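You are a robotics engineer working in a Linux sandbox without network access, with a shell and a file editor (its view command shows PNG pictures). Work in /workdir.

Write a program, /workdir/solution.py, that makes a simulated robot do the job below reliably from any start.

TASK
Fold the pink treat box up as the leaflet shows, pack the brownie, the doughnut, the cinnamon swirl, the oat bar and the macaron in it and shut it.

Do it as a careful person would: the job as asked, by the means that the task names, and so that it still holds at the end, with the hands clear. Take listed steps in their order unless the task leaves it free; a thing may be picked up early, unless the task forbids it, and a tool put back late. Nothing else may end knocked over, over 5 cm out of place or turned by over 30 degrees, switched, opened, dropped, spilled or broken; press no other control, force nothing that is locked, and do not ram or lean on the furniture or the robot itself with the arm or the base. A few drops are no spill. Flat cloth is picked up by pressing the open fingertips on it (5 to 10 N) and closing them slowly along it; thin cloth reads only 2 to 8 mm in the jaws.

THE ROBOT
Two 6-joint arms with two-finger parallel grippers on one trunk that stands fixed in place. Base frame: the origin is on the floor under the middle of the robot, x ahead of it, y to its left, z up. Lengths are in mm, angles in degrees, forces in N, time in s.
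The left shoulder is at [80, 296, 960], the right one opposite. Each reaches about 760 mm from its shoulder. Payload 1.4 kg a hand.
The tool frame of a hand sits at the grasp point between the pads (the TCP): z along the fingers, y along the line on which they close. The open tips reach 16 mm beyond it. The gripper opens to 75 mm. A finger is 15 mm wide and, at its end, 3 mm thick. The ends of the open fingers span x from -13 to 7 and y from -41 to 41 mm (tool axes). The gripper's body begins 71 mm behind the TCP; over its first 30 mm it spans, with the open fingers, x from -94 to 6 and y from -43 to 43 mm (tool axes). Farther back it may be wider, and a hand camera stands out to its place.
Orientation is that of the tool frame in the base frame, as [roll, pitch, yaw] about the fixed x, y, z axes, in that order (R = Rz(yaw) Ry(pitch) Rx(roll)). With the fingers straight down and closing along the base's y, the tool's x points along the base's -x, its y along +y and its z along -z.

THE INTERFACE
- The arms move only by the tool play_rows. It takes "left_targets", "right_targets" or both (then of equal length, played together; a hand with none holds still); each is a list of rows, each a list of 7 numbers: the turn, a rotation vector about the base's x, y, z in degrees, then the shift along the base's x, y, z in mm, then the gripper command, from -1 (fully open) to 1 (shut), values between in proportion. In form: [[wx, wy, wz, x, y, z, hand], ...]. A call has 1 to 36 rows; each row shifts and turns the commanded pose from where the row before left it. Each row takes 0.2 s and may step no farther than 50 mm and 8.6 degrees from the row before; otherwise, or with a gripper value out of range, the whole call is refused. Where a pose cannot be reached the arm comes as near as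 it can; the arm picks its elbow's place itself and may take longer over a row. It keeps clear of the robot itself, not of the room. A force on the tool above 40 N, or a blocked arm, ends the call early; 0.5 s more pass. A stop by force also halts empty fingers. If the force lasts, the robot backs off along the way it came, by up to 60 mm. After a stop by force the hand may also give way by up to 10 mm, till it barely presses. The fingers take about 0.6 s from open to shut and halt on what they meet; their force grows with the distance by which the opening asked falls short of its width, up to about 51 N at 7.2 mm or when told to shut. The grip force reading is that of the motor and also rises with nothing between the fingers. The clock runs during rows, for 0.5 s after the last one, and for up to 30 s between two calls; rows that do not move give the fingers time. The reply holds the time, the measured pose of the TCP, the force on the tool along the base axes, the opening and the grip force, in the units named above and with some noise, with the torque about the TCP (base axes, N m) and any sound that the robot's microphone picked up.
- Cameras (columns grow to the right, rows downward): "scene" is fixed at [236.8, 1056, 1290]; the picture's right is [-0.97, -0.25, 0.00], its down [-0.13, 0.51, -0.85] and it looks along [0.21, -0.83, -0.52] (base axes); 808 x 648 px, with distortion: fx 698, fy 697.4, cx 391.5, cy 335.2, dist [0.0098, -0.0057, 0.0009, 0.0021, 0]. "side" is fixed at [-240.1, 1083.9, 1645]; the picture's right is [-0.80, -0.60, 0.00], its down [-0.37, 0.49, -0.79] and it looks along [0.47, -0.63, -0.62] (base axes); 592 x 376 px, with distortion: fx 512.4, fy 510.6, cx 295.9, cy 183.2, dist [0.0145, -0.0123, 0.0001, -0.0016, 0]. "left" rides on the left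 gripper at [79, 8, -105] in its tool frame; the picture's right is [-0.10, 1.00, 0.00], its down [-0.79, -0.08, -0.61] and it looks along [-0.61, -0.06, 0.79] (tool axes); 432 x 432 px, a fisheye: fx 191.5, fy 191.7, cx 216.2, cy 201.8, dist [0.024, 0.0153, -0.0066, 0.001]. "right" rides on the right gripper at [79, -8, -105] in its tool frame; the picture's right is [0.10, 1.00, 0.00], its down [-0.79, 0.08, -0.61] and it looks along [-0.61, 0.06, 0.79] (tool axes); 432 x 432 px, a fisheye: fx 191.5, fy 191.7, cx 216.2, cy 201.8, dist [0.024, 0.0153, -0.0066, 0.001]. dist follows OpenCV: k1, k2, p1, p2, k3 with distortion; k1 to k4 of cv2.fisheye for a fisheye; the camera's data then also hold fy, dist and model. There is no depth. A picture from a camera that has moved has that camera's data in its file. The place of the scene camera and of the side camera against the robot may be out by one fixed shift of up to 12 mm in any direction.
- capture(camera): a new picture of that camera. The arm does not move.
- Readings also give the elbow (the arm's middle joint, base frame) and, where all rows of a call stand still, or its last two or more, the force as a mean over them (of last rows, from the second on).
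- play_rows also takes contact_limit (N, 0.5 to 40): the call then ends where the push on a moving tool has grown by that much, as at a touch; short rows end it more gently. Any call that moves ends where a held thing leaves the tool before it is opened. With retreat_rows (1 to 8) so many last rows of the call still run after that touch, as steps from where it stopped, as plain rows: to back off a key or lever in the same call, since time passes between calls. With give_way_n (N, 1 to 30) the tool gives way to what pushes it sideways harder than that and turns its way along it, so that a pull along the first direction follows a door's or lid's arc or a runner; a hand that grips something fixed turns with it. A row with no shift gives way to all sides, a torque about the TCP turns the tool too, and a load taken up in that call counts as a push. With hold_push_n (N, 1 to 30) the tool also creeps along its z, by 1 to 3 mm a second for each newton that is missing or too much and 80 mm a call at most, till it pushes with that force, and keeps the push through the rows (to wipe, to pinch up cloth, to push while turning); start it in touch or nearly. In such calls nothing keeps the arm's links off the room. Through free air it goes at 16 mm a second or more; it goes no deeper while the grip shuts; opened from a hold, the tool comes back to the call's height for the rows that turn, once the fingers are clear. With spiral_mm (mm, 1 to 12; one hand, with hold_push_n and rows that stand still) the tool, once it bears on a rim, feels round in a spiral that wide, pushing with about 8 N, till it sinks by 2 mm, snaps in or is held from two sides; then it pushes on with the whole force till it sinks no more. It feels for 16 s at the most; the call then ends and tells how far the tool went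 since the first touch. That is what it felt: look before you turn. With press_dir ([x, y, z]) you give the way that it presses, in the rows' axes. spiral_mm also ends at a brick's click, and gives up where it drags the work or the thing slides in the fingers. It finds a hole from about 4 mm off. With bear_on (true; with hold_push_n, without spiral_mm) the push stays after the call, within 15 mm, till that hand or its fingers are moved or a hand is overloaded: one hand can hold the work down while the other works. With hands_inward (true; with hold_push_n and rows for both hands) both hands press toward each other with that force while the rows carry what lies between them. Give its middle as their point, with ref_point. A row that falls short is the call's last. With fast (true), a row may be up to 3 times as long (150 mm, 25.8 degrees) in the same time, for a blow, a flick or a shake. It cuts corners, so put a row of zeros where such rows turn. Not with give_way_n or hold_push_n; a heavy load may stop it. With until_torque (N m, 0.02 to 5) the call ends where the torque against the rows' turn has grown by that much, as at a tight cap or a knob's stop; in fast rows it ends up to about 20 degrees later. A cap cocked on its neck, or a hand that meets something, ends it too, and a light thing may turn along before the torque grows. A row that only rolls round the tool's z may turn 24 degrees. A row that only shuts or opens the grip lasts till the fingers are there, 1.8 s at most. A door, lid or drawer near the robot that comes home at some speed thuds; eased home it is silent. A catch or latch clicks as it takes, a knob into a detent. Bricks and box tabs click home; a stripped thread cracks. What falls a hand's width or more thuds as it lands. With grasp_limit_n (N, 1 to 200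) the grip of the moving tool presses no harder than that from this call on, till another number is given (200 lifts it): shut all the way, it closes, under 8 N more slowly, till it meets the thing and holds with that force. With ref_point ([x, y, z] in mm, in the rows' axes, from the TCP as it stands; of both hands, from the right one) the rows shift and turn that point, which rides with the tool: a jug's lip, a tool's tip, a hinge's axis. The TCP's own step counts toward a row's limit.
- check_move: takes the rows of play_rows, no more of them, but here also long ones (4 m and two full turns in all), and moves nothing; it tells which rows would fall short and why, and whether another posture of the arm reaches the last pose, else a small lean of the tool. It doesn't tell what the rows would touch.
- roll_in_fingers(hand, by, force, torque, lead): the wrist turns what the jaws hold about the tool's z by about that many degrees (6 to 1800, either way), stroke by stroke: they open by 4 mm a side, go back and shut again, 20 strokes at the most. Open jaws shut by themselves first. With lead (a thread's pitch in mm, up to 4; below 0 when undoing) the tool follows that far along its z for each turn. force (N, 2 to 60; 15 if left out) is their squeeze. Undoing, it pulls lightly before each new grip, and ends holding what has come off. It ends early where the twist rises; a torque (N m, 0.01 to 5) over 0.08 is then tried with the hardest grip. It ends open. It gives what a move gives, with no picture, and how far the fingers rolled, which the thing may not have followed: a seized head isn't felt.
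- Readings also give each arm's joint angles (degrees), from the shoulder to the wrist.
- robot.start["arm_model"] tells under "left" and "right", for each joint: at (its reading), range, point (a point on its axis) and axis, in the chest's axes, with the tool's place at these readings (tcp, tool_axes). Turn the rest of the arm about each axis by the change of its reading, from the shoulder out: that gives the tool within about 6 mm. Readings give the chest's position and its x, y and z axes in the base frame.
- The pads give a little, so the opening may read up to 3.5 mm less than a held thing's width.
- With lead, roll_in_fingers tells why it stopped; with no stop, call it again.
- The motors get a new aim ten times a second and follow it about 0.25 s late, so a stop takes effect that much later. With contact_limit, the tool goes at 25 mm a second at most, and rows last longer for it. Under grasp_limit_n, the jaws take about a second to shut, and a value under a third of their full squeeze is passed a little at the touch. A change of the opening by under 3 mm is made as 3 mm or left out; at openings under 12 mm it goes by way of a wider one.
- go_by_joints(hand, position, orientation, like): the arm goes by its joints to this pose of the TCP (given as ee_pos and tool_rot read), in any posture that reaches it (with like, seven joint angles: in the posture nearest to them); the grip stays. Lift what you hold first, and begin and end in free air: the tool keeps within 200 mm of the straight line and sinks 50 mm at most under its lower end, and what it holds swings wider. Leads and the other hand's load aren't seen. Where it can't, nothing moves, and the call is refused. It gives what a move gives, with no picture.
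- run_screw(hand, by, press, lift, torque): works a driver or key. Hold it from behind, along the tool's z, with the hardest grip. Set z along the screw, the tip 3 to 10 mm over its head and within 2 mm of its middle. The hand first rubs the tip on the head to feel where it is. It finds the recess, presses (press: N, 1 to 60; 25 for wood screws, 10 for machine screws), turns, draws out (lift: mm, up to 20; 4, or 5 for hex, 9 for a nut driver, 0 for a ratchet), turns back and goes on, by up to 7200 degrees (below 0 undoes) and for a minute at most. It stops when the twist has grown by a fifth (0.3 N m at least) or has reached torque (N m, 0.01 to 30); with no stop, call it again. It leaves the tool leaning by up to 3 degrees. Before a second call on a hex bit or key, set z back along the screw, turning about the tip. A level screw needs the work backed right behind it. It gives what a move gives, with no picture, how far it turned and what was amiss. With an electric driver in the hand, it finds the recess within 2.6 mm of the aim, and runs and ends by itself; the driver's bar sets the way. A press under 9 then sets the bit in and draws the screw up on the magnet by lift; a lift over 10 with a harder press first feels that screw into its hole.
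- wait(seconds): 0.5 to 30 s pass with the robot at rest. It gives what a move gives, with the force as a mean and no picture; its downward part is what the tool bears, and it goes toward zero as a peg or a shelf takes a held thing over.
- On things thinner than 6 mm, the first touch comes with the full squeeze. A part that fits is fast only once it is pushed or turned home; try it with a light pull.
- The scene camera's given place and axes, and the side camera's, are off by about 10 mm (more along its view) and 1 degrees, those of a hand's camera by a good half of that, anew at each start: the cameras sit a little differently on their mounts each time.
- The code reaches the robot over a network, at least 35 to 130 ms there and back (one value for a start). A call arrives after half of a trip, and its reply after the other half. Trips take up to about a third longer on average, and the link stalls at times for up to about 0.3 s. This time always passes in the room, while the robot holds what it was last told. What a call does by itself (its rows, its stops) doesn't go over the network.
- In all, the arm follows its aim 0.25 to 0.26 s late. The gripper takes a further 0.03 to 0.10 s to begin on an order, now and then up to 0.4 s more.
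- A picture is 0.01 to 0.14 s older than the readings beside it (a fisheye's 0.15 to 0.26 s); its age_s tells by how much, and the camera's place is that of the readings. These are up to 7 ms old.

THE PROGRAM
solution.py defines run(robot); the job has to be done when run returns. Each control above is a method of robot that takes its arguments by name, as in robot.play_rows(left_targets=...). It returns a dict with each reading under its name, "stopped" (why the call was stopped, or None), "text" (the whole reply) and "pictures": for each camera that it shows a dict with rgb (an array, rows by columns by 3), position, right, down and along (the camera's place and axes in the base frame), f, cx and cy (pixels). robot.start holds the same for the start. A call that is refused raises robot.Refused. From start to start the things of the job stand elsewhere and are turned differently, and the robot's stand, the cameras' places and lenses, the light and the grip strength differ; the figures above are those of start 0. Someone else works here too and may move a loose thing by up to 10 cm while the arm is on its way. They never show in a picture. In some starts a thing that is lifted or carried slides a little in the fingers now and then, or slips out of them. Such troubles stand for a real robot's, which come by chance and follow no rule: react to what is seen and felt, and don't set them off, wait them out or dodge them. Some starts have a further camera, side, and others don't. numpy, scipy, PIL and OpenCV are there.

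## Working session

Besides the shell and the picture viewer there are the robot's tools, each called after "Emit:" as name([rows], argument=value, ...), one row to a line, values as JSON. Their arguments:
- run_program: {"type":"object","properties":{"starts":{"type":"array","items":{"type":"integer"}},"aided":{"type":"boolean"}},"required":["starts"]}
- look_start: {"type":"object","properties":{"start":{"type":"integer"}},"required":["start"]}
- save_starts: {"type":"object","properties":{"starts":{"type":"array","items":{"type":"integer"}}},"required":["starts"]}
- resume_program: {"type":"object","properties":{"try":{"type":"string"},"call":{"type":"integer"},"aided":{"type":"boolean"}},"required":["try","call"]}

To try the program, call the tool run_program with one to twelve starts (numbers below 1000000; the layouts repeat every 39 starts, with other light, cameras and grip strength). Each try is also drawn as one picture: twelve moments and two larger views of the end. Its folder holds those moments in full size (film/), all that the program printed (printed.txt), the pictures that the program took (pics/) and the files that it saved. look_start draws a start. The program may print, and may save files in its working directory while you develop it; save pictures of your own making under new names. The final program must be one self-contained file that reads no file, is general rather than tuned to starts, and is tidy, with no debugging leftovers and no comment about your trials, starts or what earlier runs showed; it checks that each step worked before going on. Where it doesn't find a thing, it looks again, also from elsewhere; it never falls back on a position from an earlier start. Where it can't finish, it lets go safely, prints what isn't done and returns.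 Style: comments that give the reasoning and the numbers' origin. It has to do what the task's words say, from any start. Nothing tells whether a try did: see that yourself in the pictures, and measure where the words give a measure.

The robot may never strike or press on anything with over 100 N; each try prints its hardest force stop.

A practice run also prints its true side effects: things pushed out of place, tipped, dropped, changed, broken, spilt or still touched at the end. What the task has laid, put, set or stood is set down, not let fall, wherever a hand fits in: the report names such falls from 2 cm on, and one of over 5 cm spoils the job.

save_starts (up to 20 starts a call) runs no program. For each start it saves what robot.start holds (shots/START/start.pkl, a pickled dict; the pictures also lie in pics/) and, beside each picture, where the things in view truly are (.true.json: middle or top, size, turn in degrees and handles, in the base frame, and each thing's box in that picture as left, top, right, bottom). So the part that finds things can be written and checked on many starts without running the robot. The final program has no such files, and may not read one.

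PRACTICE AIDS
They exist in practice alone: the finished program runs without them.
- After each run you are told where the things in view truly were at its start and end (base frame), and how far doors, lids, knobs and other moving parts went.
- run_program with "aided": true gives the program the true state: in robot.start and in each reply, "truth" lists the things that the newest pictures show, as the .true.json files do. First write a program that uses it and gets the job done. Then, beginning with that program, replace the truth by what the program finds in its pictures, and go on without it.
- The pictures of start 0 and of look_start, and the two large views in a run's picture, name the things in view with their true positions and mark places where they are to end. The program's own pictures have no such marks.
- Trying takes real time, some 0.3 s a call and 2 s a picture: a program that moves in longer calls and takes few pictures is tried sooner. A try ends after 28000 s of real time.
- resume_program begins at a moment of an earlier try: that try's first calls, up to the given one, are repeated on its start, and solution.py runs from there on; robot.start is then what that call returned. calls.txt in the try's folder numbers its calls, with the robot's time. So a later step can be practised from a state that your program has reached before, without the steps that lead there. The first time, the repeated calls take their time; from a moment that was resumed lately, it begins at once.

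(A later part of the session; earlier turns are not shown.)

Emit:
run_program(starts=[76,44,51,64,41,47], aided=true)

```text
start 76: the program ran to its end; ended at 1267 s after 754 calls; force stops 0; side effects: none; picture: runs/101_start76/film.png
truly, at the start (base frame, mm): pink treat box middle [347.0, 326.0, 741.0], turned -4.0 degrees; brownie middle [295.0, -6.0, 766.0], turned -74.0 degrees; pink treat box inside top [348.0, 328.0, 743.0], turned -4.0 degrees; doughnut middle [377.0, 12.0, 763.0], turned -78.0 degrees; cinnamon swirl middle [461.0, 30.0, 763.0], turned -38.0 degrees; oat bar middle [339.0, -102.0, 763.0], turned 9.0 degrees; macaron middle [456.0, -76.0, 764.0], turned -78.0 degrees; pink treat box front wall middle [340.0, 220.0, 741.0], turned to -0.0 degrees (shut 90.0, open 0.0); pink treat box wall top middle [338.0, 191.0, 741.0], turned to -0.0 degrees (shut 90.0, open 0.0); pink treat box inner wall middle [336.0, 161.0, 741.0], turned to -0.0 degrees (shut 90.0, open 0.0); pink treat box left front ear middle [217.0, 230.0, 741.0], turned to -0.0 degrees (shut 90.0, open 0.0); pink treat box left side middle [225.0, 335.0, 741.0], turned to 0.0 degrees (shut 90.0, open 0.0); pink treat box right front ear middle [463.0, 212.0, 741.0], turned to -0.0 degrees (shut 90.0, open 0.0); pink treat box right side middle [470.0, 317.0, 741.0], turned to 0.0 degrees (shut 90.0, open 0.0); pink treat box back wall middle [355.0, 431.0, 741.0], turned to -0.0 degrees (shut 90.0, open 0.0); pink treat box left back ear middle [232.0, 439.0, 741.0], turned to 0.0 degrees (shut 90.0, open 0.0)
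truly, at the end (base frame, mm): pink treat box middle [381.0, 159.0, 741.0], turned -1.0 degrees; brownie middle [337.0, 138.0, 757.0], turned -90.0 degrees; pink treat box inside top [381.0, 160.0, 743.0], turned -1.0 degrees; doughnut middle [331.0, 199.0, 754.0], turned -77.0 degrees; cinnamon swirl middle [435.0, 195.0, 754.0], turned -159.0 degrees; oat bar middle [415.0, 137.0, 754.0], turned -1.0 degrees; macaron middle [381.0, 197.0, 755.0], turned 55.0 degrees; pink treat box left back ear middle [315.0, 236.0, 768.0], turned to 89.5 degrees (shut 90.0, open 0.0); pink treat box back wall middle [382.0, 239.0, 768.0], turned to 87.7 degrees (shut 90.0, open 0.0); pink treat box right back ear middle [450.0, 234.0, 768.0], turned to 89.5 degrees (shut 90.0, open 0.0); pink treat box lid middle [381.0, 166.0, 793.0], turned to 93.5 degrees (shut 90.0, open 0.0); pink treat box left lid wing middle [292.0, 164.0, 773.0], turned to 96.7 degrees (shut 90.0, open 0.0); pink treat box left side middle [284.0, 160.0, 768.0], turned to 89.5 degrees (shut 90.0, open 0.0); pink treat box right lid wing middle [470.0, 162.0, 773.0], turned to 98.6 degrees (shut 90.0, open 0.0); pink treat box right side middle [478.0, 157.0, 768.0], turned to 89.5 degrees (shut 90.0, open 0.0); pink treat box wall top middle [380.0, 83.0, 795.0], turned to 87.5 degrees (shut 90.0, open 0.0)
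truly, parts that move: pink treat box front wall turns from 90 (shut) to 0 (open) degrees: -0 at the start, -0.1 to 90.7 on the way, 89.5 at the end; pink treat box wall top turns from 90 (shut) to 0 (open) degrees: -0 at the start, -0.1 to 89.5 on the way, 87.5 at the end; pink treat box inner wall turns from 90 (shut) to 0 (open) degrees: -0 at the start, -0 to 125.5 on the way, 91.7 at the end; pink treat box left front ear turns from 90 (shut) to 0 (open) degrees: -0 at the start, -1 to 151.6 on the way, 89.6 at the end; pink treat box left side turns from 90 (shut) to 0 (open) degrees: 0 at the start, 0 to 135.1 on the way, 89.5 at the end; pink treat box right front ear turns from 90 (shut) to 0 (open) degrees: -0 at the start, -0.9 to 153.2 on the way, 89.6 at the end; pink treat box right side turns from 90 (shut) to 0 (open) degrees: 0 at the start, 0 to 134.9 on the way, 89.5 at the end; pink treat box back wall turns from 90 (shut) to 0 (open) degrees: -0 at the start, -0.3 to 90.5 on the way, 87.7 at the end

start 44: the program ran to its end; ended at 1304 s after 805 calls; force stops 0; side effects: brownie broken; picture: runs/101_start44/film.png
truly, at the start (base frame, mm): pink treat box middle [436.0, 216.0, 741.0], turned -10.0 degrees; brownie middle [257.0, -102.0, 766.0], turned -86.0 degrees; pink treat box inside top [437.0, 217.0, 743.0], turned -10.0 degrees; doughnut middle [342.0, -101.0, 763.0], turned -90.0 degrees; cinnamon swirl middle [427.0, -101.0, 763.0], turned -50.0 degrees; oat bar middle [281.0, -205.0, 763.0], turned -3.0 degrees; macaron middle [401.0, -204.0, 764.0], turned -90.0 degrees; pink treat box left front ear middle [297.0, 133.0, 741.0], turned to -0.0 degrees (shut 90.0, open 0.0); pink treat box wall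 top middle [413.0, 82.0, 741.0], turned to -0.0 degrees (shut 90.0, open 0.0); pink treat box front wall middle [418.0, 111.0, 741.0], turned to -0.0 degrees (shut 90.0, open 0.0); pink treat box inner wall middle [408.0, 53.0, 741.0], turned to -0.0 degrees (shut 90.0, open 0.0); pink treat box left side middle [315.0, 237.0, 741.0], turned to 0.0 degrees (shut 90.0, open 0.0); serving board middle [341.0, -157.0, 746.0], turned -90.0 degrees; pink treat box right front ear middle [540.0, 91.0, 741.0], turned to -0.0 degrees (shut 90.0, open 0.0); pink treat box left back ear middle [333.0, 340.0, 741.0], turned to 0.0 degrees (shut 90.0, open 0.0); pink treat box back wall middle [454.0, 320.0, 741.0], turned to -0.0 degrees (shut 90.0, open 0.0)
truly, at the end (base frame, mm): pink treat box middle [375.0, 74.0, 741.0], turned -2.0 degrees; brownie middle [330.0, 65.0, 750.0], turned -92.0 degrees; pink treat box inside top [375.0, 76.0, 743.0], turned -2.0 degrees; doughnut middle [323.0, 117.0, 754.0], turned -84.0 degrees; cinnamon swirl middle [432.0, 115.0, 754.0], turned -51.0 degrees; oat bar middle [410.0, 53.0, 754.0], turned -2.0 degrees; macaron middle [377.0, 122.0, 755.0], turned -1.0 degrees; serving board middle [340.0, -156.0, 746.0], turned -90.0 degrees; pink treat box left back ear middle [310.0, 152.0, 768.0], turned to 89.5 degrees (shut 90.0, open 0.0); pink treat box back wall middle [377.0, 154.0, 768.0], turned to 88.0 degrees (shut 90.0, open 0.0); pink treat box right back ear middle [445.0, 148.0, 768.0], turned to 89.5 degrees (shut 90.0, open 0.0); pink treat box lid middle [375.0, 81.0, 793.0], turned to 93.3 degrees (shut 90.0, open 0.0); pink treat box left lid wing middle [285.0, 81.0, 772.0], turned to 95.1 degrees (shut 90.0, open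 0.0); pink treat box left side middle [278.0, 77.0, 768.0], turned to 89.5 degrees (shut 90.0, open 0.0); pink treat box wall top middle [372.0, -2.0, 795.0], turned to 88.2 degrees (shut 90.0, open 0.0); pink treat box right lid wing middle [464.0, 75.0, 773.0], turned to 98.9 degrees (shut 90.0, open 0.0)
truly, parts that move: pink treat box left front ear turns from 90 (shut) to 0 (open) degrees: -0 at the start, -0.6 to 153.9 on the way, 89.6 at the end; pink treat box wall top turns from 90 (shut) to 0 (open) degrees: -0 at the start, -0.1 to 91.6 on the way, 88.2 at the end; pink treat box front wall turns from 90 (shut) to 0 (open) degrees: -0 at the start, -0.1 to 91 on the way, 89.5 at the end; pink treat box inner wall turns from 90 (shut) to 0 (open) degrees: -0 at the start, -0 to 124.1 on the way, 91.1 at the end; pink treat box left side turns from 90 (shut) to 0 (open) degrees: 0 at the start, 0 to 134.6 on the way, 89.5 at the end; pink treat box right front ear turns from 90 (shut) to 0 (open) degrees: -0 at the start, -0.8 to 153.6 on the way, 89.6 at the end; pink treat box left back ear turns from 90 (shut) to 0 (open) degrees: 0 at the start, -0.6 to 154.3 on the way, 89.5 at the end; pink treat box back wall turns from 90 (shut) to 0 (open) degrees: -0 at the start, -0.5 to 90.5 on the way, 88 at the end
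pack treat 5 of 5: right arm: stopped in row 5 (right hand): the held thing left the tool; the commanded pose is now the measured one
pack treat 5 of 5: the brownie is not where it was

start 51: the program ran to its end; ended at 1238 s after 764 calls; force stops 0; side effects: none; picture: runs/101_start51/film.png
truly, at the start (base frame, mm): pink treat box middle [364.0, 143.0, 741.0], turned 14.0 degrees; brownie middle [449.0, -267.0, 766.0], turned 91.0 degrees; pink treat box inside top [364.0, 145.0, 743.0], turned 14.0 degrees; doughnut middle [364.0, -263.0, 763.0], turned 87.0 degrees; cinnamon swirl middle [279.0, -258.0, 763.0], turned 127.0 degrees; oat bar middle [431.0, -163.0, 763.0], turned 174.0 degrees; macaron middle [312.0, -157.0, 764.0], turned 87.0 degrees; serving board middle [369.0, -208.0, 746.0], turned 87.0 degrees; pink treat box left front ear middle [270.0, 12.0, 741.0], turned to -0.0 degrees (shut 90.0, open 0.0); pink treat box left side middle [245.0, 114.0, 741.0], turned to 0.0 degrees (shut 90.0, open 0.0); pink treat box front wall middle [390.0, 41.0, 741.0], turned to -0.0 degrees (shut 90.0, open 0.0); pink treat box wall top middle [397.0, 12.0, 741.0], turned to -0.0 degrees (shut 90.0, open 0.0); pink treat box inner wall middle [404.0, -17.0, 741.0], turned to -0.0 degrees (shut 90.0, open 0.0); pink treat box left back ear middle [220.0, 216.0, 741.0], turned to 0.0 degrees (shut 90.0, open 0.0); pink treat box back wall middle [339.0, 246.0, 741.0], turned to -0.0 degrees (shut 90.0, open 0.0); pink treat box right front ear middle [509.0, 71.0, 741.0], turned to -0.0 degrees (shut 90.0, open 0.0)
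truly, at the end (base frame, mm): pink treat box middle [373.0, 91.0, 741.0], turned -1.0 degrees; brownie middle [328.0, 75.0, 757.0], turned 179.0 degrees; pink treat box inside top [373.0, 92.0, 743.0], turned -1.0 degrees; doughnut middle [319.0, 132.0, 754.0], turned 88.0 degrees; cinnamon swirl middle [429.0, 131.0, 754.0], turned 82.0 degrees; oat bar middle [408.0, 71.0, 754.0], turned 179.0 degrees; macaron middle [373.0, 139.0, 755.0], turned 175.0 degrees; serving board middle [369.0, -208.0, 746.0], turned 87.0 degrees; pink treat box left back ear middle [306.0, 167.0, 768.0], turned to 89.5 degrees (shut 90.0, open 0.0); pink treat box back wall middle [374.0, 171.0, 768.0], turned to 87.7 degrees (shut 90.0, open 0.0); pink treat box right back ear middle [441.0, 166.0, 768.0], turned to 89.5 degrees (shut 90.0, open 0.0); pink treat box lid middle [373.0, 98.0, 793.0], turned to 93.4 degrees (shut 90.0, open 0.0); pink treat box left lid wing middle [284.0, 96.0, 773.0], turned to 97.8 degrees (shut 90.0, open 0.0); pink treat box left side middle [276.0, 92.0, 768.0], turned to 89.6 degrees (shut 90.0, open 0.0); pink treat box right lid wing middle [461.0, 94.0, 773.0], turned to 99.3 degrees (shut 90.0, open 0.0); pink treat box right side middle [469.0, 89.0, 768.0], turned to 89.6 degrees (shut 90.0, open 0.0)
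truly, parts that move: pink treat box left front ear turns from 90 (shut) to 0 (open) degrees: -0 at the start, -0.2 to 152.8 on the way, 89.6 at the end; pink treat box left side turns from 90 (shut) to 0 (open) degrees: 0 at the start, 0 to 134.3 on the way, 89.6 at the end; pink treat box front wall turns from 90 (shut) to 0 (open) degrees: -0 at the start, -0.1 to 91.3 on the way, 89.5 at the end; pink treat box wall top turns from 90 (shut) to 0 (open) degrees: -0 at the start, -0.1 to 94 on the way, 88.7 at the end; pink treat box inner wall turns from 90 (shut) to 0 (open) degrees: -0 at the start, -0 to 123.1 on the way, 90.6 at the end; pink treat box left back ear turns from 90 (shut) to 0 (open) degrees: 0 at the start, -0.4 to 153.8 on the way, 89.5 at the end; pink treat box back wall turns from 90 (shut) to 0 (open) degrees: -0 at the start, -0.6 to 90.5 on the way, 87.7 at the end; pink treat box right front ear turns from 90 (shut) to 0 (open) degrees: -0 at the start, -0.6 to 153.9 on the way, 89.6 at the end
pack treat 1 of 5: the macaron is not between the fingers

start 64: the program ran to its end; ended at 1413 s after 844 calls; force stops 0; side effects: none; picture: runs/101_start64/film.png
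truly, at the start (base frame, mm): pink treat box middle [336.0, 146.0, 741.0], turned 11.0 degrees; brownie middle [253.0, -134.0, 766.0], turned -80.0 degrees; pink treat box inside top [336.0, 148.0, 743.0], turned 11.0 degrees; doughnut middle [337.0, -125.0, 763.0], turned -84.0 degrees; cinnamon swirl middle [422.0, -116.0, 763.0], turned -44.0 degrees; oat bar middle [287.0, -234.0, 763.0], turned 3.0 degrees; macaron middle [406.0, -221.0, 764.0], turned -84.0 degrees; pink treat box left front ear middle [236.0, 19.0, 741.0], turned to -0.0 degrees (shut 90.0, open 0.0); serving board middle [341.0, -180.0, 746.0], turned -84.0 degrees; pink treat box front wall middle [357.0, 42.0, 741.0], turned to -0.0 degrees (shut 90.0, open 0.0); pink treat box left side middle [215.0, 122.0, 741.0], turned to 0.0 degrees (shut 90.0, open 0.0); pink treat box wall top middle [362.0, 13.0, 741.0], turned to -0.0 degrees (shut 90.0, open 0.0); pink treat box inner wall middle [368.0, -16.0, 741.0], turned to -0.0 degrees (shut 90.0, open 0.0); pink treat box left back ear middle [196.0, 226.0, 741.0], turned to 0.0 degrees (shut 90.0, open 0.0); pink treat box back wall middle [316.0, 250.0, 741.0], turned to -0.0 degrees (shut 90.0, open 0.0); pink treat box right front ear middle [477.0, 66.0, 741.0], turned to -0.0 degrees (shut 90.0, open 0.0)
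truly, at the end (base frame, mm): pink treat box middle [402.0, 87.0, 741.0], turned -2.0 degrees; brownie middle [357.0, 72.0, 757.0], turned 178.0 degrees; pink treat box inside top [402.0, 88.0, 743.0], turned -2.0 degrees; doughnut middle [352.0, 131.0, 754.0], turned -84.0 degrees; cinnamon swirl middle [458.0, 127.0, 754.0], turned -45.0 degrees; oat bar middle [435.0, 65.0, 754.0], turned -2.0 degrees; macaron middle [404.0, 134.0, 755.0], turned 11.0 degrees; serving board middle [341.0, -180.0, 746.0], turned -84.0 degrees; pink treat box left back ear middle [337.0, 165.0, 768.0], turned to 89.5 degrees (shut 90.0, open 0.0); pink treat box back wall middle [405.0, 167.0, 768.0], turned to 87.7 degrees (shut 90.0, open 0.0); pink treat box right back ear middle [472.0, 160.0, 768.0], turned to 89.5 degrees (shut 90.0, open 0.0); pink treat box lid middle [402.0, 94.0, 794.0], turned to 93.0 degrees (shut 90.0, open 0.0); pink treat box left lid wing middle [312.0, 94.0, 773.0], turned to 95.2 degrees (shut 90.0, open 0.0); pink treat box left side middle [305.0, 90.0, 768.0], turned to 89.4 degrees (shut 90.0, open 0.0); box leaflet middle [666.0, 213.0, 873.0], turned -86.0 degrees; red t-shirt middle [423.0, 790.0, 742.0], its own corners (two of the hem, then the upper outer ends) [[189.0, 627.0, 742.0], [194.0, 960.0, 742.0], [542.0, 1040.0, 743.0], [534.0, 535.0, 743.0]], the middle of its top edge [626.0, 786.0, 742.0], 100% lying open
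truly, parts that move: pink treat box left front ear turns from 90 (shut) to 0 (open) degrees: -0 at the start, -0.2 to 150.2 on the way, 89.6 at the end; pink treat box front wall turns from 90 (shut) to 0 (open) degrees: -0 at the start, -0.1 to 91.4 on the way, 89.5 at the end; pink treat box left side turns from 90 (shut) to 0 (open) degrees: 0 at the start, 0 to 133.8 on the way, 89.4 at the end; pink treat box wall top turns from 90 (shut) to 0 (open) degrees: -0 at the start, -0 to 92 on the way, 88.5 at the end; pink treat box inner wall turns from 90 (shut) to 0 (open) degrees: -0 at the start, -0 to 125 on the way, 90.7 at the end; pink treat box left back ear turns from 90 (shut) to 0 (open) degrees: 0 at the start, -0.1 to 154.3 on the way, 89.5 at the end; pink treat box back wall turns from 90 (shut) to 0 (open) degrees: -0 at the start, -0.5 to 90.5 on the way, 87.7 at the end; pink treat box right front ear turns from 90 (shut) to 0 (open) degrees: -0 at the start, -1.1 to 153.4 on the way, 89.6 at the end
pack treat 5 of 5: the brownie does not lie in its place
pack treat 5 of 5: the brownie is not in sight

start 41: the program ran to its end; ended at 1269 s after 806 calls; force stops 0; side effects: none; picture: runs/101_start41/film.png
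truly, at the start (base frame, mm): pink treat box middle [512.0, 190.0, 741.0], turned 34.0 degrees; brownie middle [436.0, -80.0, 766.0], turned -85.0 degrees; pink treat box inside top [511.0, 192.0, 743.0], turned 34.0 degrees; doughnut middle [521.0, -79.0, 763.0], turned -89.0 degrees; cinnamon swirl middle [606.0, -77.0, 763.0], turned -49.0 degrees; oat bar middle [461.0, -183.0, 763.0], turned -2.0 degrees; macaron middle [581.0, -181.0, 764.0], turned -89.0 degrees; pink treat box left back ear middle [351.0, 208.0, 741.0], turned to 0.0 degrees (shut 90.0, open 0.0); pink treat box left side middle [410.0, 121.0, 741.0], turned to 0.0 degrees (shut 90.0, open 0.0); pink treat box back wall middle [453.0, 278.0, 741.0], turned to -0.0 degrees (shut 90.0, open 0.0); pink treat box left lid wing middle [301.0, 301.0, 741.0], turned to 0.0 degrees (shut 90.0, open 0.0); pink treat box lid middle [396.0, 361.0, 741.0], turned to -0.0 degrees (shut 90.0, open 0.0); pink treat box left front ear middle [469.0, 34.0, 741.0], turned to -0.0 degrees (shut 90.0, open 0.0); pink treat box front wall middle [571.0, 103.0, 741.0], turned to -0.0 degrees (shut 90.0, open 0.0); pink treat box right back ear middle [555.0, 346.0, 741.0], turned to 0.0 degrees (shut 90.0, open 0.0); pink treat box wall top middle [588.0, 78.0, 741.0], turned to -0.0 degrees (shut 90.0, open 0.0)
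truly, at the end (base frame, mm): pink treat box middle [410.0, 107.0, 741.0], turned 0.0 degrees; brownie middle [367.0, 86.0, 757.0], turned 1.0 degrees; pink treat box inside top [410.0, 108.0, 743.0], turned 0.0 degrees; doughnut middle [360.0, 146.0, 754.0], turned -88.0 degrees; cinnamon swirl middle [394.0, -109.0, 763.0], turned -92.0 degrees; oat bar middle [447.0, 87.0, 754.0], turned 1.0 degrees; macaron middle [410.0, 152.0, 755.0], turned -15.0 degrees; pink treat box lid flap middle [409.0, 374.0, 850.0], turned to 45.1 degrees (shut 90.0, open 0.0); pink treat box left lid wing middle [319.0, 294.0, 817.0], turned to 93.9 degrees (shut 90.0, open 0.0); pink treat box lid middle [409.0, 300.0, 797.0], turned to -0.6 degrees (shut 90.0, open 0.0); pink treat box right lid wing middle [501.0, 295.0, 817.0], turned to 91.8 degrees (shut 90.0, open 0.0); pink treat box left back ear middle [342.0, 184.0, 768.0], turned to 87.3 degrees (shut 90.0, open 0.0); pink treat box back wall middle [410.0, 210.0, 753.0], turned to 26.2 degrees (shut 90.0, open 0.0); pink treat box right back ear middle [477.0, 184.0, 768.0], turned to 88.1 degrees (shut 90.0, open 0.0); serving board middle [476.0, -152.0, 746.0], turned -89.0 degrees; pink treat box left side middle [314.0, 106.0, 768.0], turned to 89.2 degrees (shut 90.0, open 0.0)
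truly, parts that move: pink treat box left back ear turns from 90 (shut) to 0 (open) degrees: 0 at the start, -0.5 to 153 on the way, 87.3 at the end; pink treat box left side turns from 90 (shut) to 0 (open) degrees: 0 at the start, 0 to 134.6 on the way, 89.2 at the end; pink treat box back wall turns from 90 (shut) to 0 (open) degrees: -0 at the start, -0.8 to 66.6 on the way, 26.2 at the end; pink treat box left lid wing turns from 90 (shut) to 0 (open) degrees: 0 at the start, 0 to 159.1 on the way, 93.9 at the end; pink treat box lid turns from 90 (shut) to 0 (open) degrees: -0 at the start, -0.6 to 0.4 on the way, -0.6 at the end; pink treat box left front ear turns from 90 (shut) to 0 (open) degrees: -0 at the start, -0.4 to 152.9 on the way, 89.6 at the end; pink treat box front wall turns from 90 (shut) to 0 (open) degrees: -0 at the start, -0.1 to 90.7 on the way, 89.5 at the end; pink treat box right back ear turns from 90 (shut) to 0 (open) degrees: 0 at the start, -0.8 to 154.4 on the way, 88.1 at the end
pack treat 5 of 5: the cinnamon swirl cannot be gripped
pack treat 5 of 5: the cinnamon swirl cannot be gripped
pack treat 5 of 5: the cinnamon swirl cannot be gripped
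pack treat 5 of 5: the box does not look as it should
FAIL pack treat 5 of 5

start 47: the program ran to its end; ended at 1279 s after 766 calls; force stops 0; side effects: none; picture: runs/101_start47/film.png
truly, at the start (base frame, mm): pink treat box middle [469.0, 239.0, 741.0], turned 18.0 degrees; brownie middle [440.0, -39.0, 766.0], turned -70.0 degrees; pink treat box inside top [469.0, 240.0, 743.0], turned 18.0 degrees; doughnut middle [521.0, -16.0, 763.0], turned -74.0 degrees; cinnamon swirl middle [603.0, 7.0, 763.0], turned -34.0 degrees; oat bar middle [490.0, -132.0, 763.0], turned 13.0 degrees; macaron middle [605.0, -99.0, 764.0], turned -74.0 degrees; pink treat box left front ear middle [384.0, 101.0, 741.0], turned to -0.0 degrees (shut 90.0, open 0.0); pink treat box left side middle [352.0, 201.0, 741.0], turned to 0.0 degrees (shut 90.0, open 0.0); pink treat box left back ear middle [320.0, 301.0, 741.0], turned to 0.0 degrees (shut 90.0, open 0.0); pink treat box front wall middle [502.0, 138.0, 741.0], turned to -0.0 degrees (shut 90.0, open 0.0); serving board middle [534.0, -69.0, 746.0], turned -74.0 degrees; pink treat box wall top middle [511.0, 110.0, 741.0], turned to -0.0 degrees (shut 90.0, open 0.0); pink treat box inner wall middle [520.0, 82.0, 741.0], turned to -0.0 degrees (shut 90.0, open 0.0); pink treat box back wall middle [437.0, 340.0, 741.0], turned to -0.0 degrees (shut 90.0, open 0.0); pink treat box left lid wing middle [298.0, 404.0, 741.0], turned to 0.0 degrees (shut 90.0, open 0.0)
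truly, at the end (base frame, mm): pink treat box middle [415.0, 123.0, 741.0], turned -3.0 degrees; brownie middle [372.0, 105.0, 757.0], turned -2.0 degrees; pink treat box inside top [415.0, 124.0, 743.0], turned -3.0 degrees; doughnut middle [366.0, 164.0, 754.0], turned -60.0 degrees; cinnamon swirl middle [464.0, 154.0, 754.0], turned 31.0 degrees; oat bar middle [456.0, 100.0, 753.0], turned -2.0 degrees; macaron middle [416.0, 168.0, 755.0], turned -3.0 degrees; pink treat box left back ear middle [351.0, 202.0, 768.0], turned to 89.5 degrees (shut 90.0, open 0.0); pink treat box back wall middle [419.0, 203.0, 768.0], turned to 87.7 degrees (shut 90.0, open 0.0); pink treat box right back ear middle [486.0, 195.0, 768.0], turned to 89.5 degrees (shut 90.0, open 0.0); pink treat box left lid wing middle [325.0, 131.0, 772.0], turned to 95.3 degrees (shut 90.0, open 0.0); pink treat box lid middle [415.0, 130.0, 793.0], turned to 93.7 degrees (shut 90.0, open 0.0); pink treat box left side middle [318.0, 127.0, 768.0], turned to 89.5 degrees (shut 90.0, open 0.0); pink treat box right lid wing middle [504.0, 123.0, 772.0], turned to 98.2 degrees (shut 90.0, open 0.0); pink treat box right side middle [512.0, 118.0, 768.0], turned to 89.5 degrees (shut 90.0, open 0.0); pink treat box left front ear middle [344.0, 50.0, 768.0], turned to 89.6 degrees (shut 90.0, open 0.0)
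truly, parts that move: pink treat box left front ear turns from 90 (shut) to 0 (open) degrees: -0 at the start, -0.4 to 154.5 on the way, 89.6 at the end; pink treat box left side turns from 90 (shut) to 0 (open) degrees: 0 at the start, 0 to 134.5 on the way, 89.5 at the end; pink treat box left back ear turns from 90 (shut) to 0 (open) degrees: 0 at the start, -0.6 to 153.3 on the way, 89.5 at the end; pink treat box front wall turns from 90 (shut) to 0 (open) degrees: -0 at the start, -0.1 to 90.8 on the way, 89.5 at the end; pink treat box wall top turns from 90 (shut) to 0 (open) degrees: -0 at the start, -0.1 to 92.2 on the way, 87.6 at the end; pink treat box inner wall turns from 90 (shut) to 0 (open) degrees: -0 at the start, -0 to 124.6 on the way, 91.7 at the end; pink treat box back wall turns from 90 (shut) to 0 (open) degrees: -0 at the start, -0.6 to 90.5 on the way, 87.7 at the end; pink treat box left lid wing turns from 90 (shut) to 0 (open) degrees: 0 at the start, 0 to 161.4 on the way, 95.3 at the end
pack treat 3 of 5: right arm: stopped in row 5 (right hand): the held thing left the tool; the commanded pose is now the measured one
```

```bash
cd /workdir && ls && ls runs | tail -12 && wc -l src/*.py && tools/lg 101_start44 | head -80
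```

```text
dev
log.txt
out
pics
runs
shots
solution.py
src
src_v1
src_v2
src_v3
start0
tools
100_start47
100_start48
100_start51
100_start64
100_start66
100_start76
101_start41
101_start44
101_start47
101_start51
101_start64
101_start76
  208 src/1_geom.py
  278 src/2_blank.py
   84 src/3_calib.py
  184 src/4_arm.py
  127 src/5_box.py
  220 src/6_fold.py
  142 src/7_walls.py
  131 src/8a_treats.py
  260 src/8b_pack.py
   94 src/8c_shut.py
  275 src/9_job.py
 2003 total
## 101_start44
1138 PRINT pack treat 5 of 5: right arm: stopped in row 5 (right hand): the held thing left the tool; the commanded pose is now the measured one
1167 PRINT pack treat 5 of 5: the brownie is not where it was
1304 FINISHED
1304 DONE shut the lid RS=90 LS=90 RBE=90 LBE=90 RFE=90 LFE=90 FW=90 WT=88 IW=91 BW=88 LID=93 RW=99 LW=95 FL=86 385,73,-2 m(0,48,15/1) c(56,43,14/-49) d(-53,41,14/-82) o(36,-20,14/0) b(-45,-11,10/-90)
```

```bash
cd /workdir && cat src/8b_pack.py
```

```text
# -------------------------------------------------------------------------------- packing

GRASP = vec(-3, 0, 6)               # where between the pads a treat's middle is held
GENTLE = 4                          # N; soft food keeps a dent from about 7 N on


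class Packer:
    """Finds the treats and carries them into the box."""

    def __init__(self, box, room, left, right):
        self.box, self.room, self.arms = box, room, (right, left)
        self.waiting = [Treat(name) for name in TREATS]
        self.packed = {}                            # treat: its pose in the box's frame
        self.shunned = []                           # poses at which a hand has been stopped
        self.board = box.pose @ shift(40, -250, 0)  # until it is seen: the table before the box

    def in_box(self, place):
        return (np.abs(apply(inv(self.box.pose), (*place[:2], 0))[:2]) < (96.5, 79)).all()

    def level(self, place):
        """Height of what a treat at that place lies on."""
        on_board = (np.abs(apply(inv(self.board), (*place[:2], 0))[:2]) < BOARD).all()
        return TABLE + (CARD if self.in_box(place) else BOARD_HEIGHT * on_board)

    def around(self, T, half):
        return np.maximum(apply(T, footprint(half)), (self.room.edge, -np.inf, 0))

    def update(self, sight, afield=False):
        """Note where the waiting treats show, and give those that do."""
        seen = []
        for treat in self.waiting:
            T, shown, region = treat.pose, False, self.around(self.board, BOARD + 90)
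            if T is not None:
                region = self.around(T, (150,))
                T, _, share = sight.fit(treat, place_of(T), T[2, 3])
                shown = share > 0.45 and apart(T, treat.pose) < 18
            elif afield:
                region = np.r_[self.around(self.board, BOARD + 160), self.around(self.box.pose, (200,))]
            if not shown:
                place = sight.search(sight.chance[treat.name], treat.half, TABLE + 25,
                                     range(0, treat.symmetry, 15), region)
                T, share, _ = sight.fit(treat, place, self.level(place))
                shown = share > 0.27 and (afield or not self.in_box(place))
            if shown and sight.covers(treat, T):
                treat.pose = T
                seen.append(treat)
        return seen

    def sight(self, arm):
        return Sight(arm, [treat for treat in self.others(None) if treat in self.packed])

    def look_down(self, T):
        """Look at a place from 30 cm above it, with the right hand unless it is out of reach."""
        def options():
            for arm, lean in itertools.product(self.arms, (0, 8, -8, 16, -16, 24, 32)):
                out = bearing(T[:3, 3] - MOUNT[arm.side])
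                yield arm, tool_at(hanging(out, lean, out), T[:3, 3], vec(58, 0, 200))

        arm, target = max(options(), key=lambda option: min(5, Arm.margin(*option)))
        self.go(arm, target, 130)
        return self.sight(arm)

    def go(self, arm, target, height):
        for other in self.arms:
            if other is not arm:
                other.park()
        arm.travel(target, OPEN, height)
        arm.anchor()

    def survey(self):
        """Find the board and all waiting treats, looking farther afield while one is missing."""
        for _ in range(3):
            before, sight = self.board, self.look_down(self.board)
            self.board = planar(*sight.search(sight.wood, BOARD, TABLE + BOARD_HEIGHT,
                                              range(0, 180, 4), self.around(before, (380,))), TABLE)
            if apart(self.board, before) < 50:
                break
        self.update(sight)
        corners = [self.board @ shift(*130 * polar(angle), 0) for angle in range(45, 360, 90)]
        for i, T in enumerate([*corners, self.box.pose @ shift(0, -50, 0), *corners]):
            if any(treat.pose is None for treat in self.waiting):
                self.update(self.look_down(T), afield=i >= len(corners))

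    def others(self, treat):
        for other, place in self.packed.items():
            other.pose = self.box.pose @ place
        return [t for t in (*self.waiting, *self.packed) if t is not treat and t.pose is not None]

    def free_place(self, treat, frame, half, wish, spacing):
        """The pose nearest to a wished (x, y, yaw) at which a treat lies within a rectangle and
        apart from the others.  It is given in the box's frame."""
        steps, choices = np.array(list(itertools.product(*[range(-100, 101, 5)] * 2, [0]))), []
        for yaw in (0, 90):
            T = planar(*wish) @ planar(0, 0, yaw)
            outlines = apply(T, footprint(treat.half, 10)) + steps[:, None]
            room = (half - np.abs(outlines[..., :2])).min(axis=(1, 2))
            for other in self.others(treat):
                room = np.minimum(room, other.distance(apply(frame, outlines)) - spacing)
            cost = norm(steps) + yaw / 2 - 50 * room.clip(None, 0)
            choices.append((cost.min(), shift(*steps[cost.argmin()]) @ T))
        return inv(self.box.pose) @ frame @ min(choices, key=operator.itemgetter(0))[1]

    def slot(self, treat):
        """Its place in the 166 by 126 mm that the wings, the flap and the back ears leave."""
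        return self.free_place(treat, self.box.pose @ shift(0, 3, CARD), (83, 63), (*treat.slot, 0), 3)

    def relay(self, treat):
        """A place on the board from which the left hand can take it over."""
        wish = inv(self.board) @ planar(380, 30, -45)
        return self.free_place(treat, self.board @ shift(0, 0, BOARD_HEIGHT), BOARD - 12,
                               (*wish[:2, 3].clip(45 - BOARD, BOARD - 45), yaw_of(wish)), 25)

    def ease(self, treat, arm, T, gap):
        """How freely a hand comes down to T: its clearance in mm, unless the reach is tighter.

        Card gives way, so the walls may be brushed."""
        reach = min(arm.margin(shift(0, 0, z) @ T) for z in (0, 40, 80))
        if reach < 2:
            return reach - 12
        hand = apply(T, np.r_[finger(gap, 1), finger(gap, -1)])
        x, y, z = apply(inv(self.box.pose), hand).T
        inward = np.minimum(95 - np.abs(x), 72.5 - np.abs(y - 1.7))
        walls = distance(np.c_[inward if self.in_box(T[:2, 3]) else -10 - inward, z - 57])
        lid = distance(np.c_[np.abs(x) - 100, 120 - y, z - 50 - 0.52 * (y - 79)])   # with its wings
        failures = sum(norm(rotvec(inv(bad) @ T)) < 20 and apart(bad, T) < 25
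                       for bad in self.shunned)
        return min(9, reach + 3, walls + 3, lid,
                   *(t.distance(hand) for t in self.others(treat))) - 4 * failures

    def plan(self, treat, goal):
        """The best way to move a treat: its ease, the arm, the grip in the treat's frame and the
        release in the box's.  Up to a lean of 30 degrees the camera stays over the walls.  Where
        the reach asks for it, the treat is set down a little aslant."""
        def release(arm, grip, tilt):
            out = bearing(apply(self.box.pose, goal[:3, 3]) - MOUNT[arm.side]) - self.box.place[2]
            T = pose(turn(vec(*polar(out - 90), 0), tilt) @ goal[:3, :3], goal[:3, 3])
            T = shift(0, 0, goal[2, 3] - apply(T, footprint(treat.half))[:, 2].min()) @ T @ grip
            # Held, the treat is centred between the fingers, which then barely need to open.
            return self.ease(treat, arm, self.box.pose @ T, treat.width - 1) - tilt / 8, T

        plans, first = [], operator.itemgetter(0)
        for lean, arm in itertools.product((-8, 0, 7, 14, 22, 30), self.arms):
            # The fingers' lowest corner stays 3.5 mm over what the treat lies on.
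            height = 3.5 + 10 * cos(lean) + 10 * sin(abs(lean))
            grips = [tool_at(hanging(yaw, lean, yaw), height * EZ, GRASP)
                     for yaw in range(0, 360, treat.symmetry)]
            take = max(((self.ease(treat, arm, treat.pose @ grip, treat.opening), grip)
                        for grip in grips), key=first)
            leave = max((release(arm, grip, tilt) for grip in grips for tilt in (0, 8, 16)
                         if lean + tilt <= 30), key=first)
            plans.append((min(take[0], leave[0]) - abs(lean - 15) / 20, arm, take[1], leave[1]))
        return max(plans, key=first)

    def rake(self, treat):
        """Draw a treat that is too far to be gripped toward the right arm, with two fingertips."""
        arm, out = self.arms[0], bearing(treat.pose[:3, 3] - MOUNT["right"])
        frame = planar(*treat.pose[:2, 3], out, treat.pose[2, 3])
        far = apply(inv(frame) @ treat.pose, footprint(treat.half))[:, 0].max()

        def behind(lean, pull, z):
            return frame @ tool_at(hanging(0, lean), (far + 15 + lean / 2 - pull, 0, z), PAD)

        lean = max(range(0, 61, 5), key=lambda lean: min(3, arm.margin(behind(lean, 0, 9))))
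        treat.pose = None
        self.go(arm, behind(lean, 0, 50), 85)
        arm.follow([(behind(lean, *spot), 22) for spot in ((0, 50), (0, 9), (95, 9), (85, 60))],
                   pace=8)

    def pick(self, treat, goal):
        """Take a treat, which may have been moved on the way.  Gives the arm, grip and release."""
        for _ in range(4):
            ease, arm, grip, release = self.plan(treat, goal)
            if ease < -9:
                raise Stopped(f"the {treat.name} cannot be gripped")
            before = treat.pose @ grip
            self.go(arm, shift(0, 0, 70) @ before, 85)
            if treat not in self.update(self.sight(arm)):
                break
            grip = min((planar(0, 0, yaw) @ grip for yaw in range(0, 360, treat.symmetry)),
                       key=lambda grip: norm(rotvec(inv(before) @ treat.pose @ grip)))
            T, gap = treat.pose @ grip, treat.opening
            if apart(T, before) < 15 and self.ease(treat, arm, T, gap) > min(ease - 2, 3):
                arm.follow([(shift(0, 0, z) @ T, gap) for z in (60, 15, 0, 0)], pace=15)
                arm.move(T, 0, rows=6, squeeze=GENTLE)
                arm.check_grip(treat.name, treat.width - 16, treat.width + 8)
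                return arm, grip, release
        raise Stopped(f"the {treat.name} is not where it was")

    def put(self, treat, arm, grip, release):
        """Carry the held treat over the wall, set it down and see that it lies there.

        It goes high enough to clear the wall even if it has slid down to the fingertips."""
        box, gap = self.box, arm.gap
        for rise in (15, 65):
            arm.move(shift(0, 0, rise) @ arm.target, pace=15)
            arm.check_grip(treat.name, gap - 3, gap + 3)
        for last in (False, False, True):
            arm.travel(shift(0, 0, 85) @ box.pose @ release, 0, 92, pace=25, squeeze=GENTLE)
            if box.look(arm) < 12:
                break
            if last or arm.margin(box.pose @ release) < 0:
                raise Stopped("the box has moved")
        arm.check_grip(treat.name, gap - 10, gap + 3)
        T = box.pose @ release
        arm.follow([(shift(0, 0, z) @ T, 0) for z in (85, 12, 5, 0, -1)], pace=15)
        arm.follow([(T, gap + 9)] * 4 + [(shift(0, 0, 80) @ T, gap + 9)], pace=15)
        sight, T = Sight(arm), T @ inv(grip)
        if sight.view.pink[sight.mask(T, treat.hull) > 0].mean() > 0.4:
            raise Stopped(f"the {treat.name} does not lie in its place")

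    def put_back(self, arm, taken):
        """Set a treat that is still held down where it was taken, so that it does not fall."""
        for _ in range(3):
            with suppress(Stopped):
                if arm.opening == 0 and arm.gap > 20:
                    arm.anchor()
                    arm.travel(shift(0, 0, 10) @ taken, 0, 85, pace=20, squeeze=GENTLE)
                    arm.follow([(taken, 0)] * 2 + [(taken, OPEN)] * 4)

    def move(self, treat, goal):
        """Carry a treat to a pose in the box's frame, and give the pose at which it then lies."""
        taken = None
        try:
            arm, grip, release = self.pick(treat, goal)
            taken = arm.target
            self.put(treat, arm, grip, release)
        except Stopped:
            self.shunned += [arm.target for arm in self.arms]
            if taken is not None:
                self.put_back(arm, taken)
            raise
        finally:
            treat.pose = None
        return release @ inv(grip)

    def pack_one(self):
        """Pack the first treat that can go straight in; while none can, bring one nearer."""
        for tries_left in range(4, -1, -1):
            if any(treat.pose is None for treat in self.waiting):
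                self.survey()
            seen = [treat for treat in self.waiting if treat.pose is not None]
            if not seen:
                raise Stopped(f"the {self.waiting[0].name} is not in sight")
            ready = next((treat for treat in seen if self.plan(treat, self.slot(treat))[0] > -3), None)
            reach = {treat: norm((treat.pose[:3, 3] - MOUNT["right"])[:2]) for treat in seen}
            treat = ready or min(seen, key=reach.get)
            if ready or not tries_left:
                lying = self.move(treat, self.slot(treat))
                break
            if self.in_box(treat.pose[:2, 3]):      # it has slipped in, and no finger fits beside it
                lying = inv(self.box.pose) @ treat.pose
                break
            if self.plan(treat, self.relay(treat))[0] > -3:
                self.move(treat, self.relay(treat))
            elif reach[treat] > 450 and treat.pose[0, 3] > self.room.edge + 140:
                self.rake(treat)
        self.waiting.remove(treat)
        self.packed[treat] = lying
```

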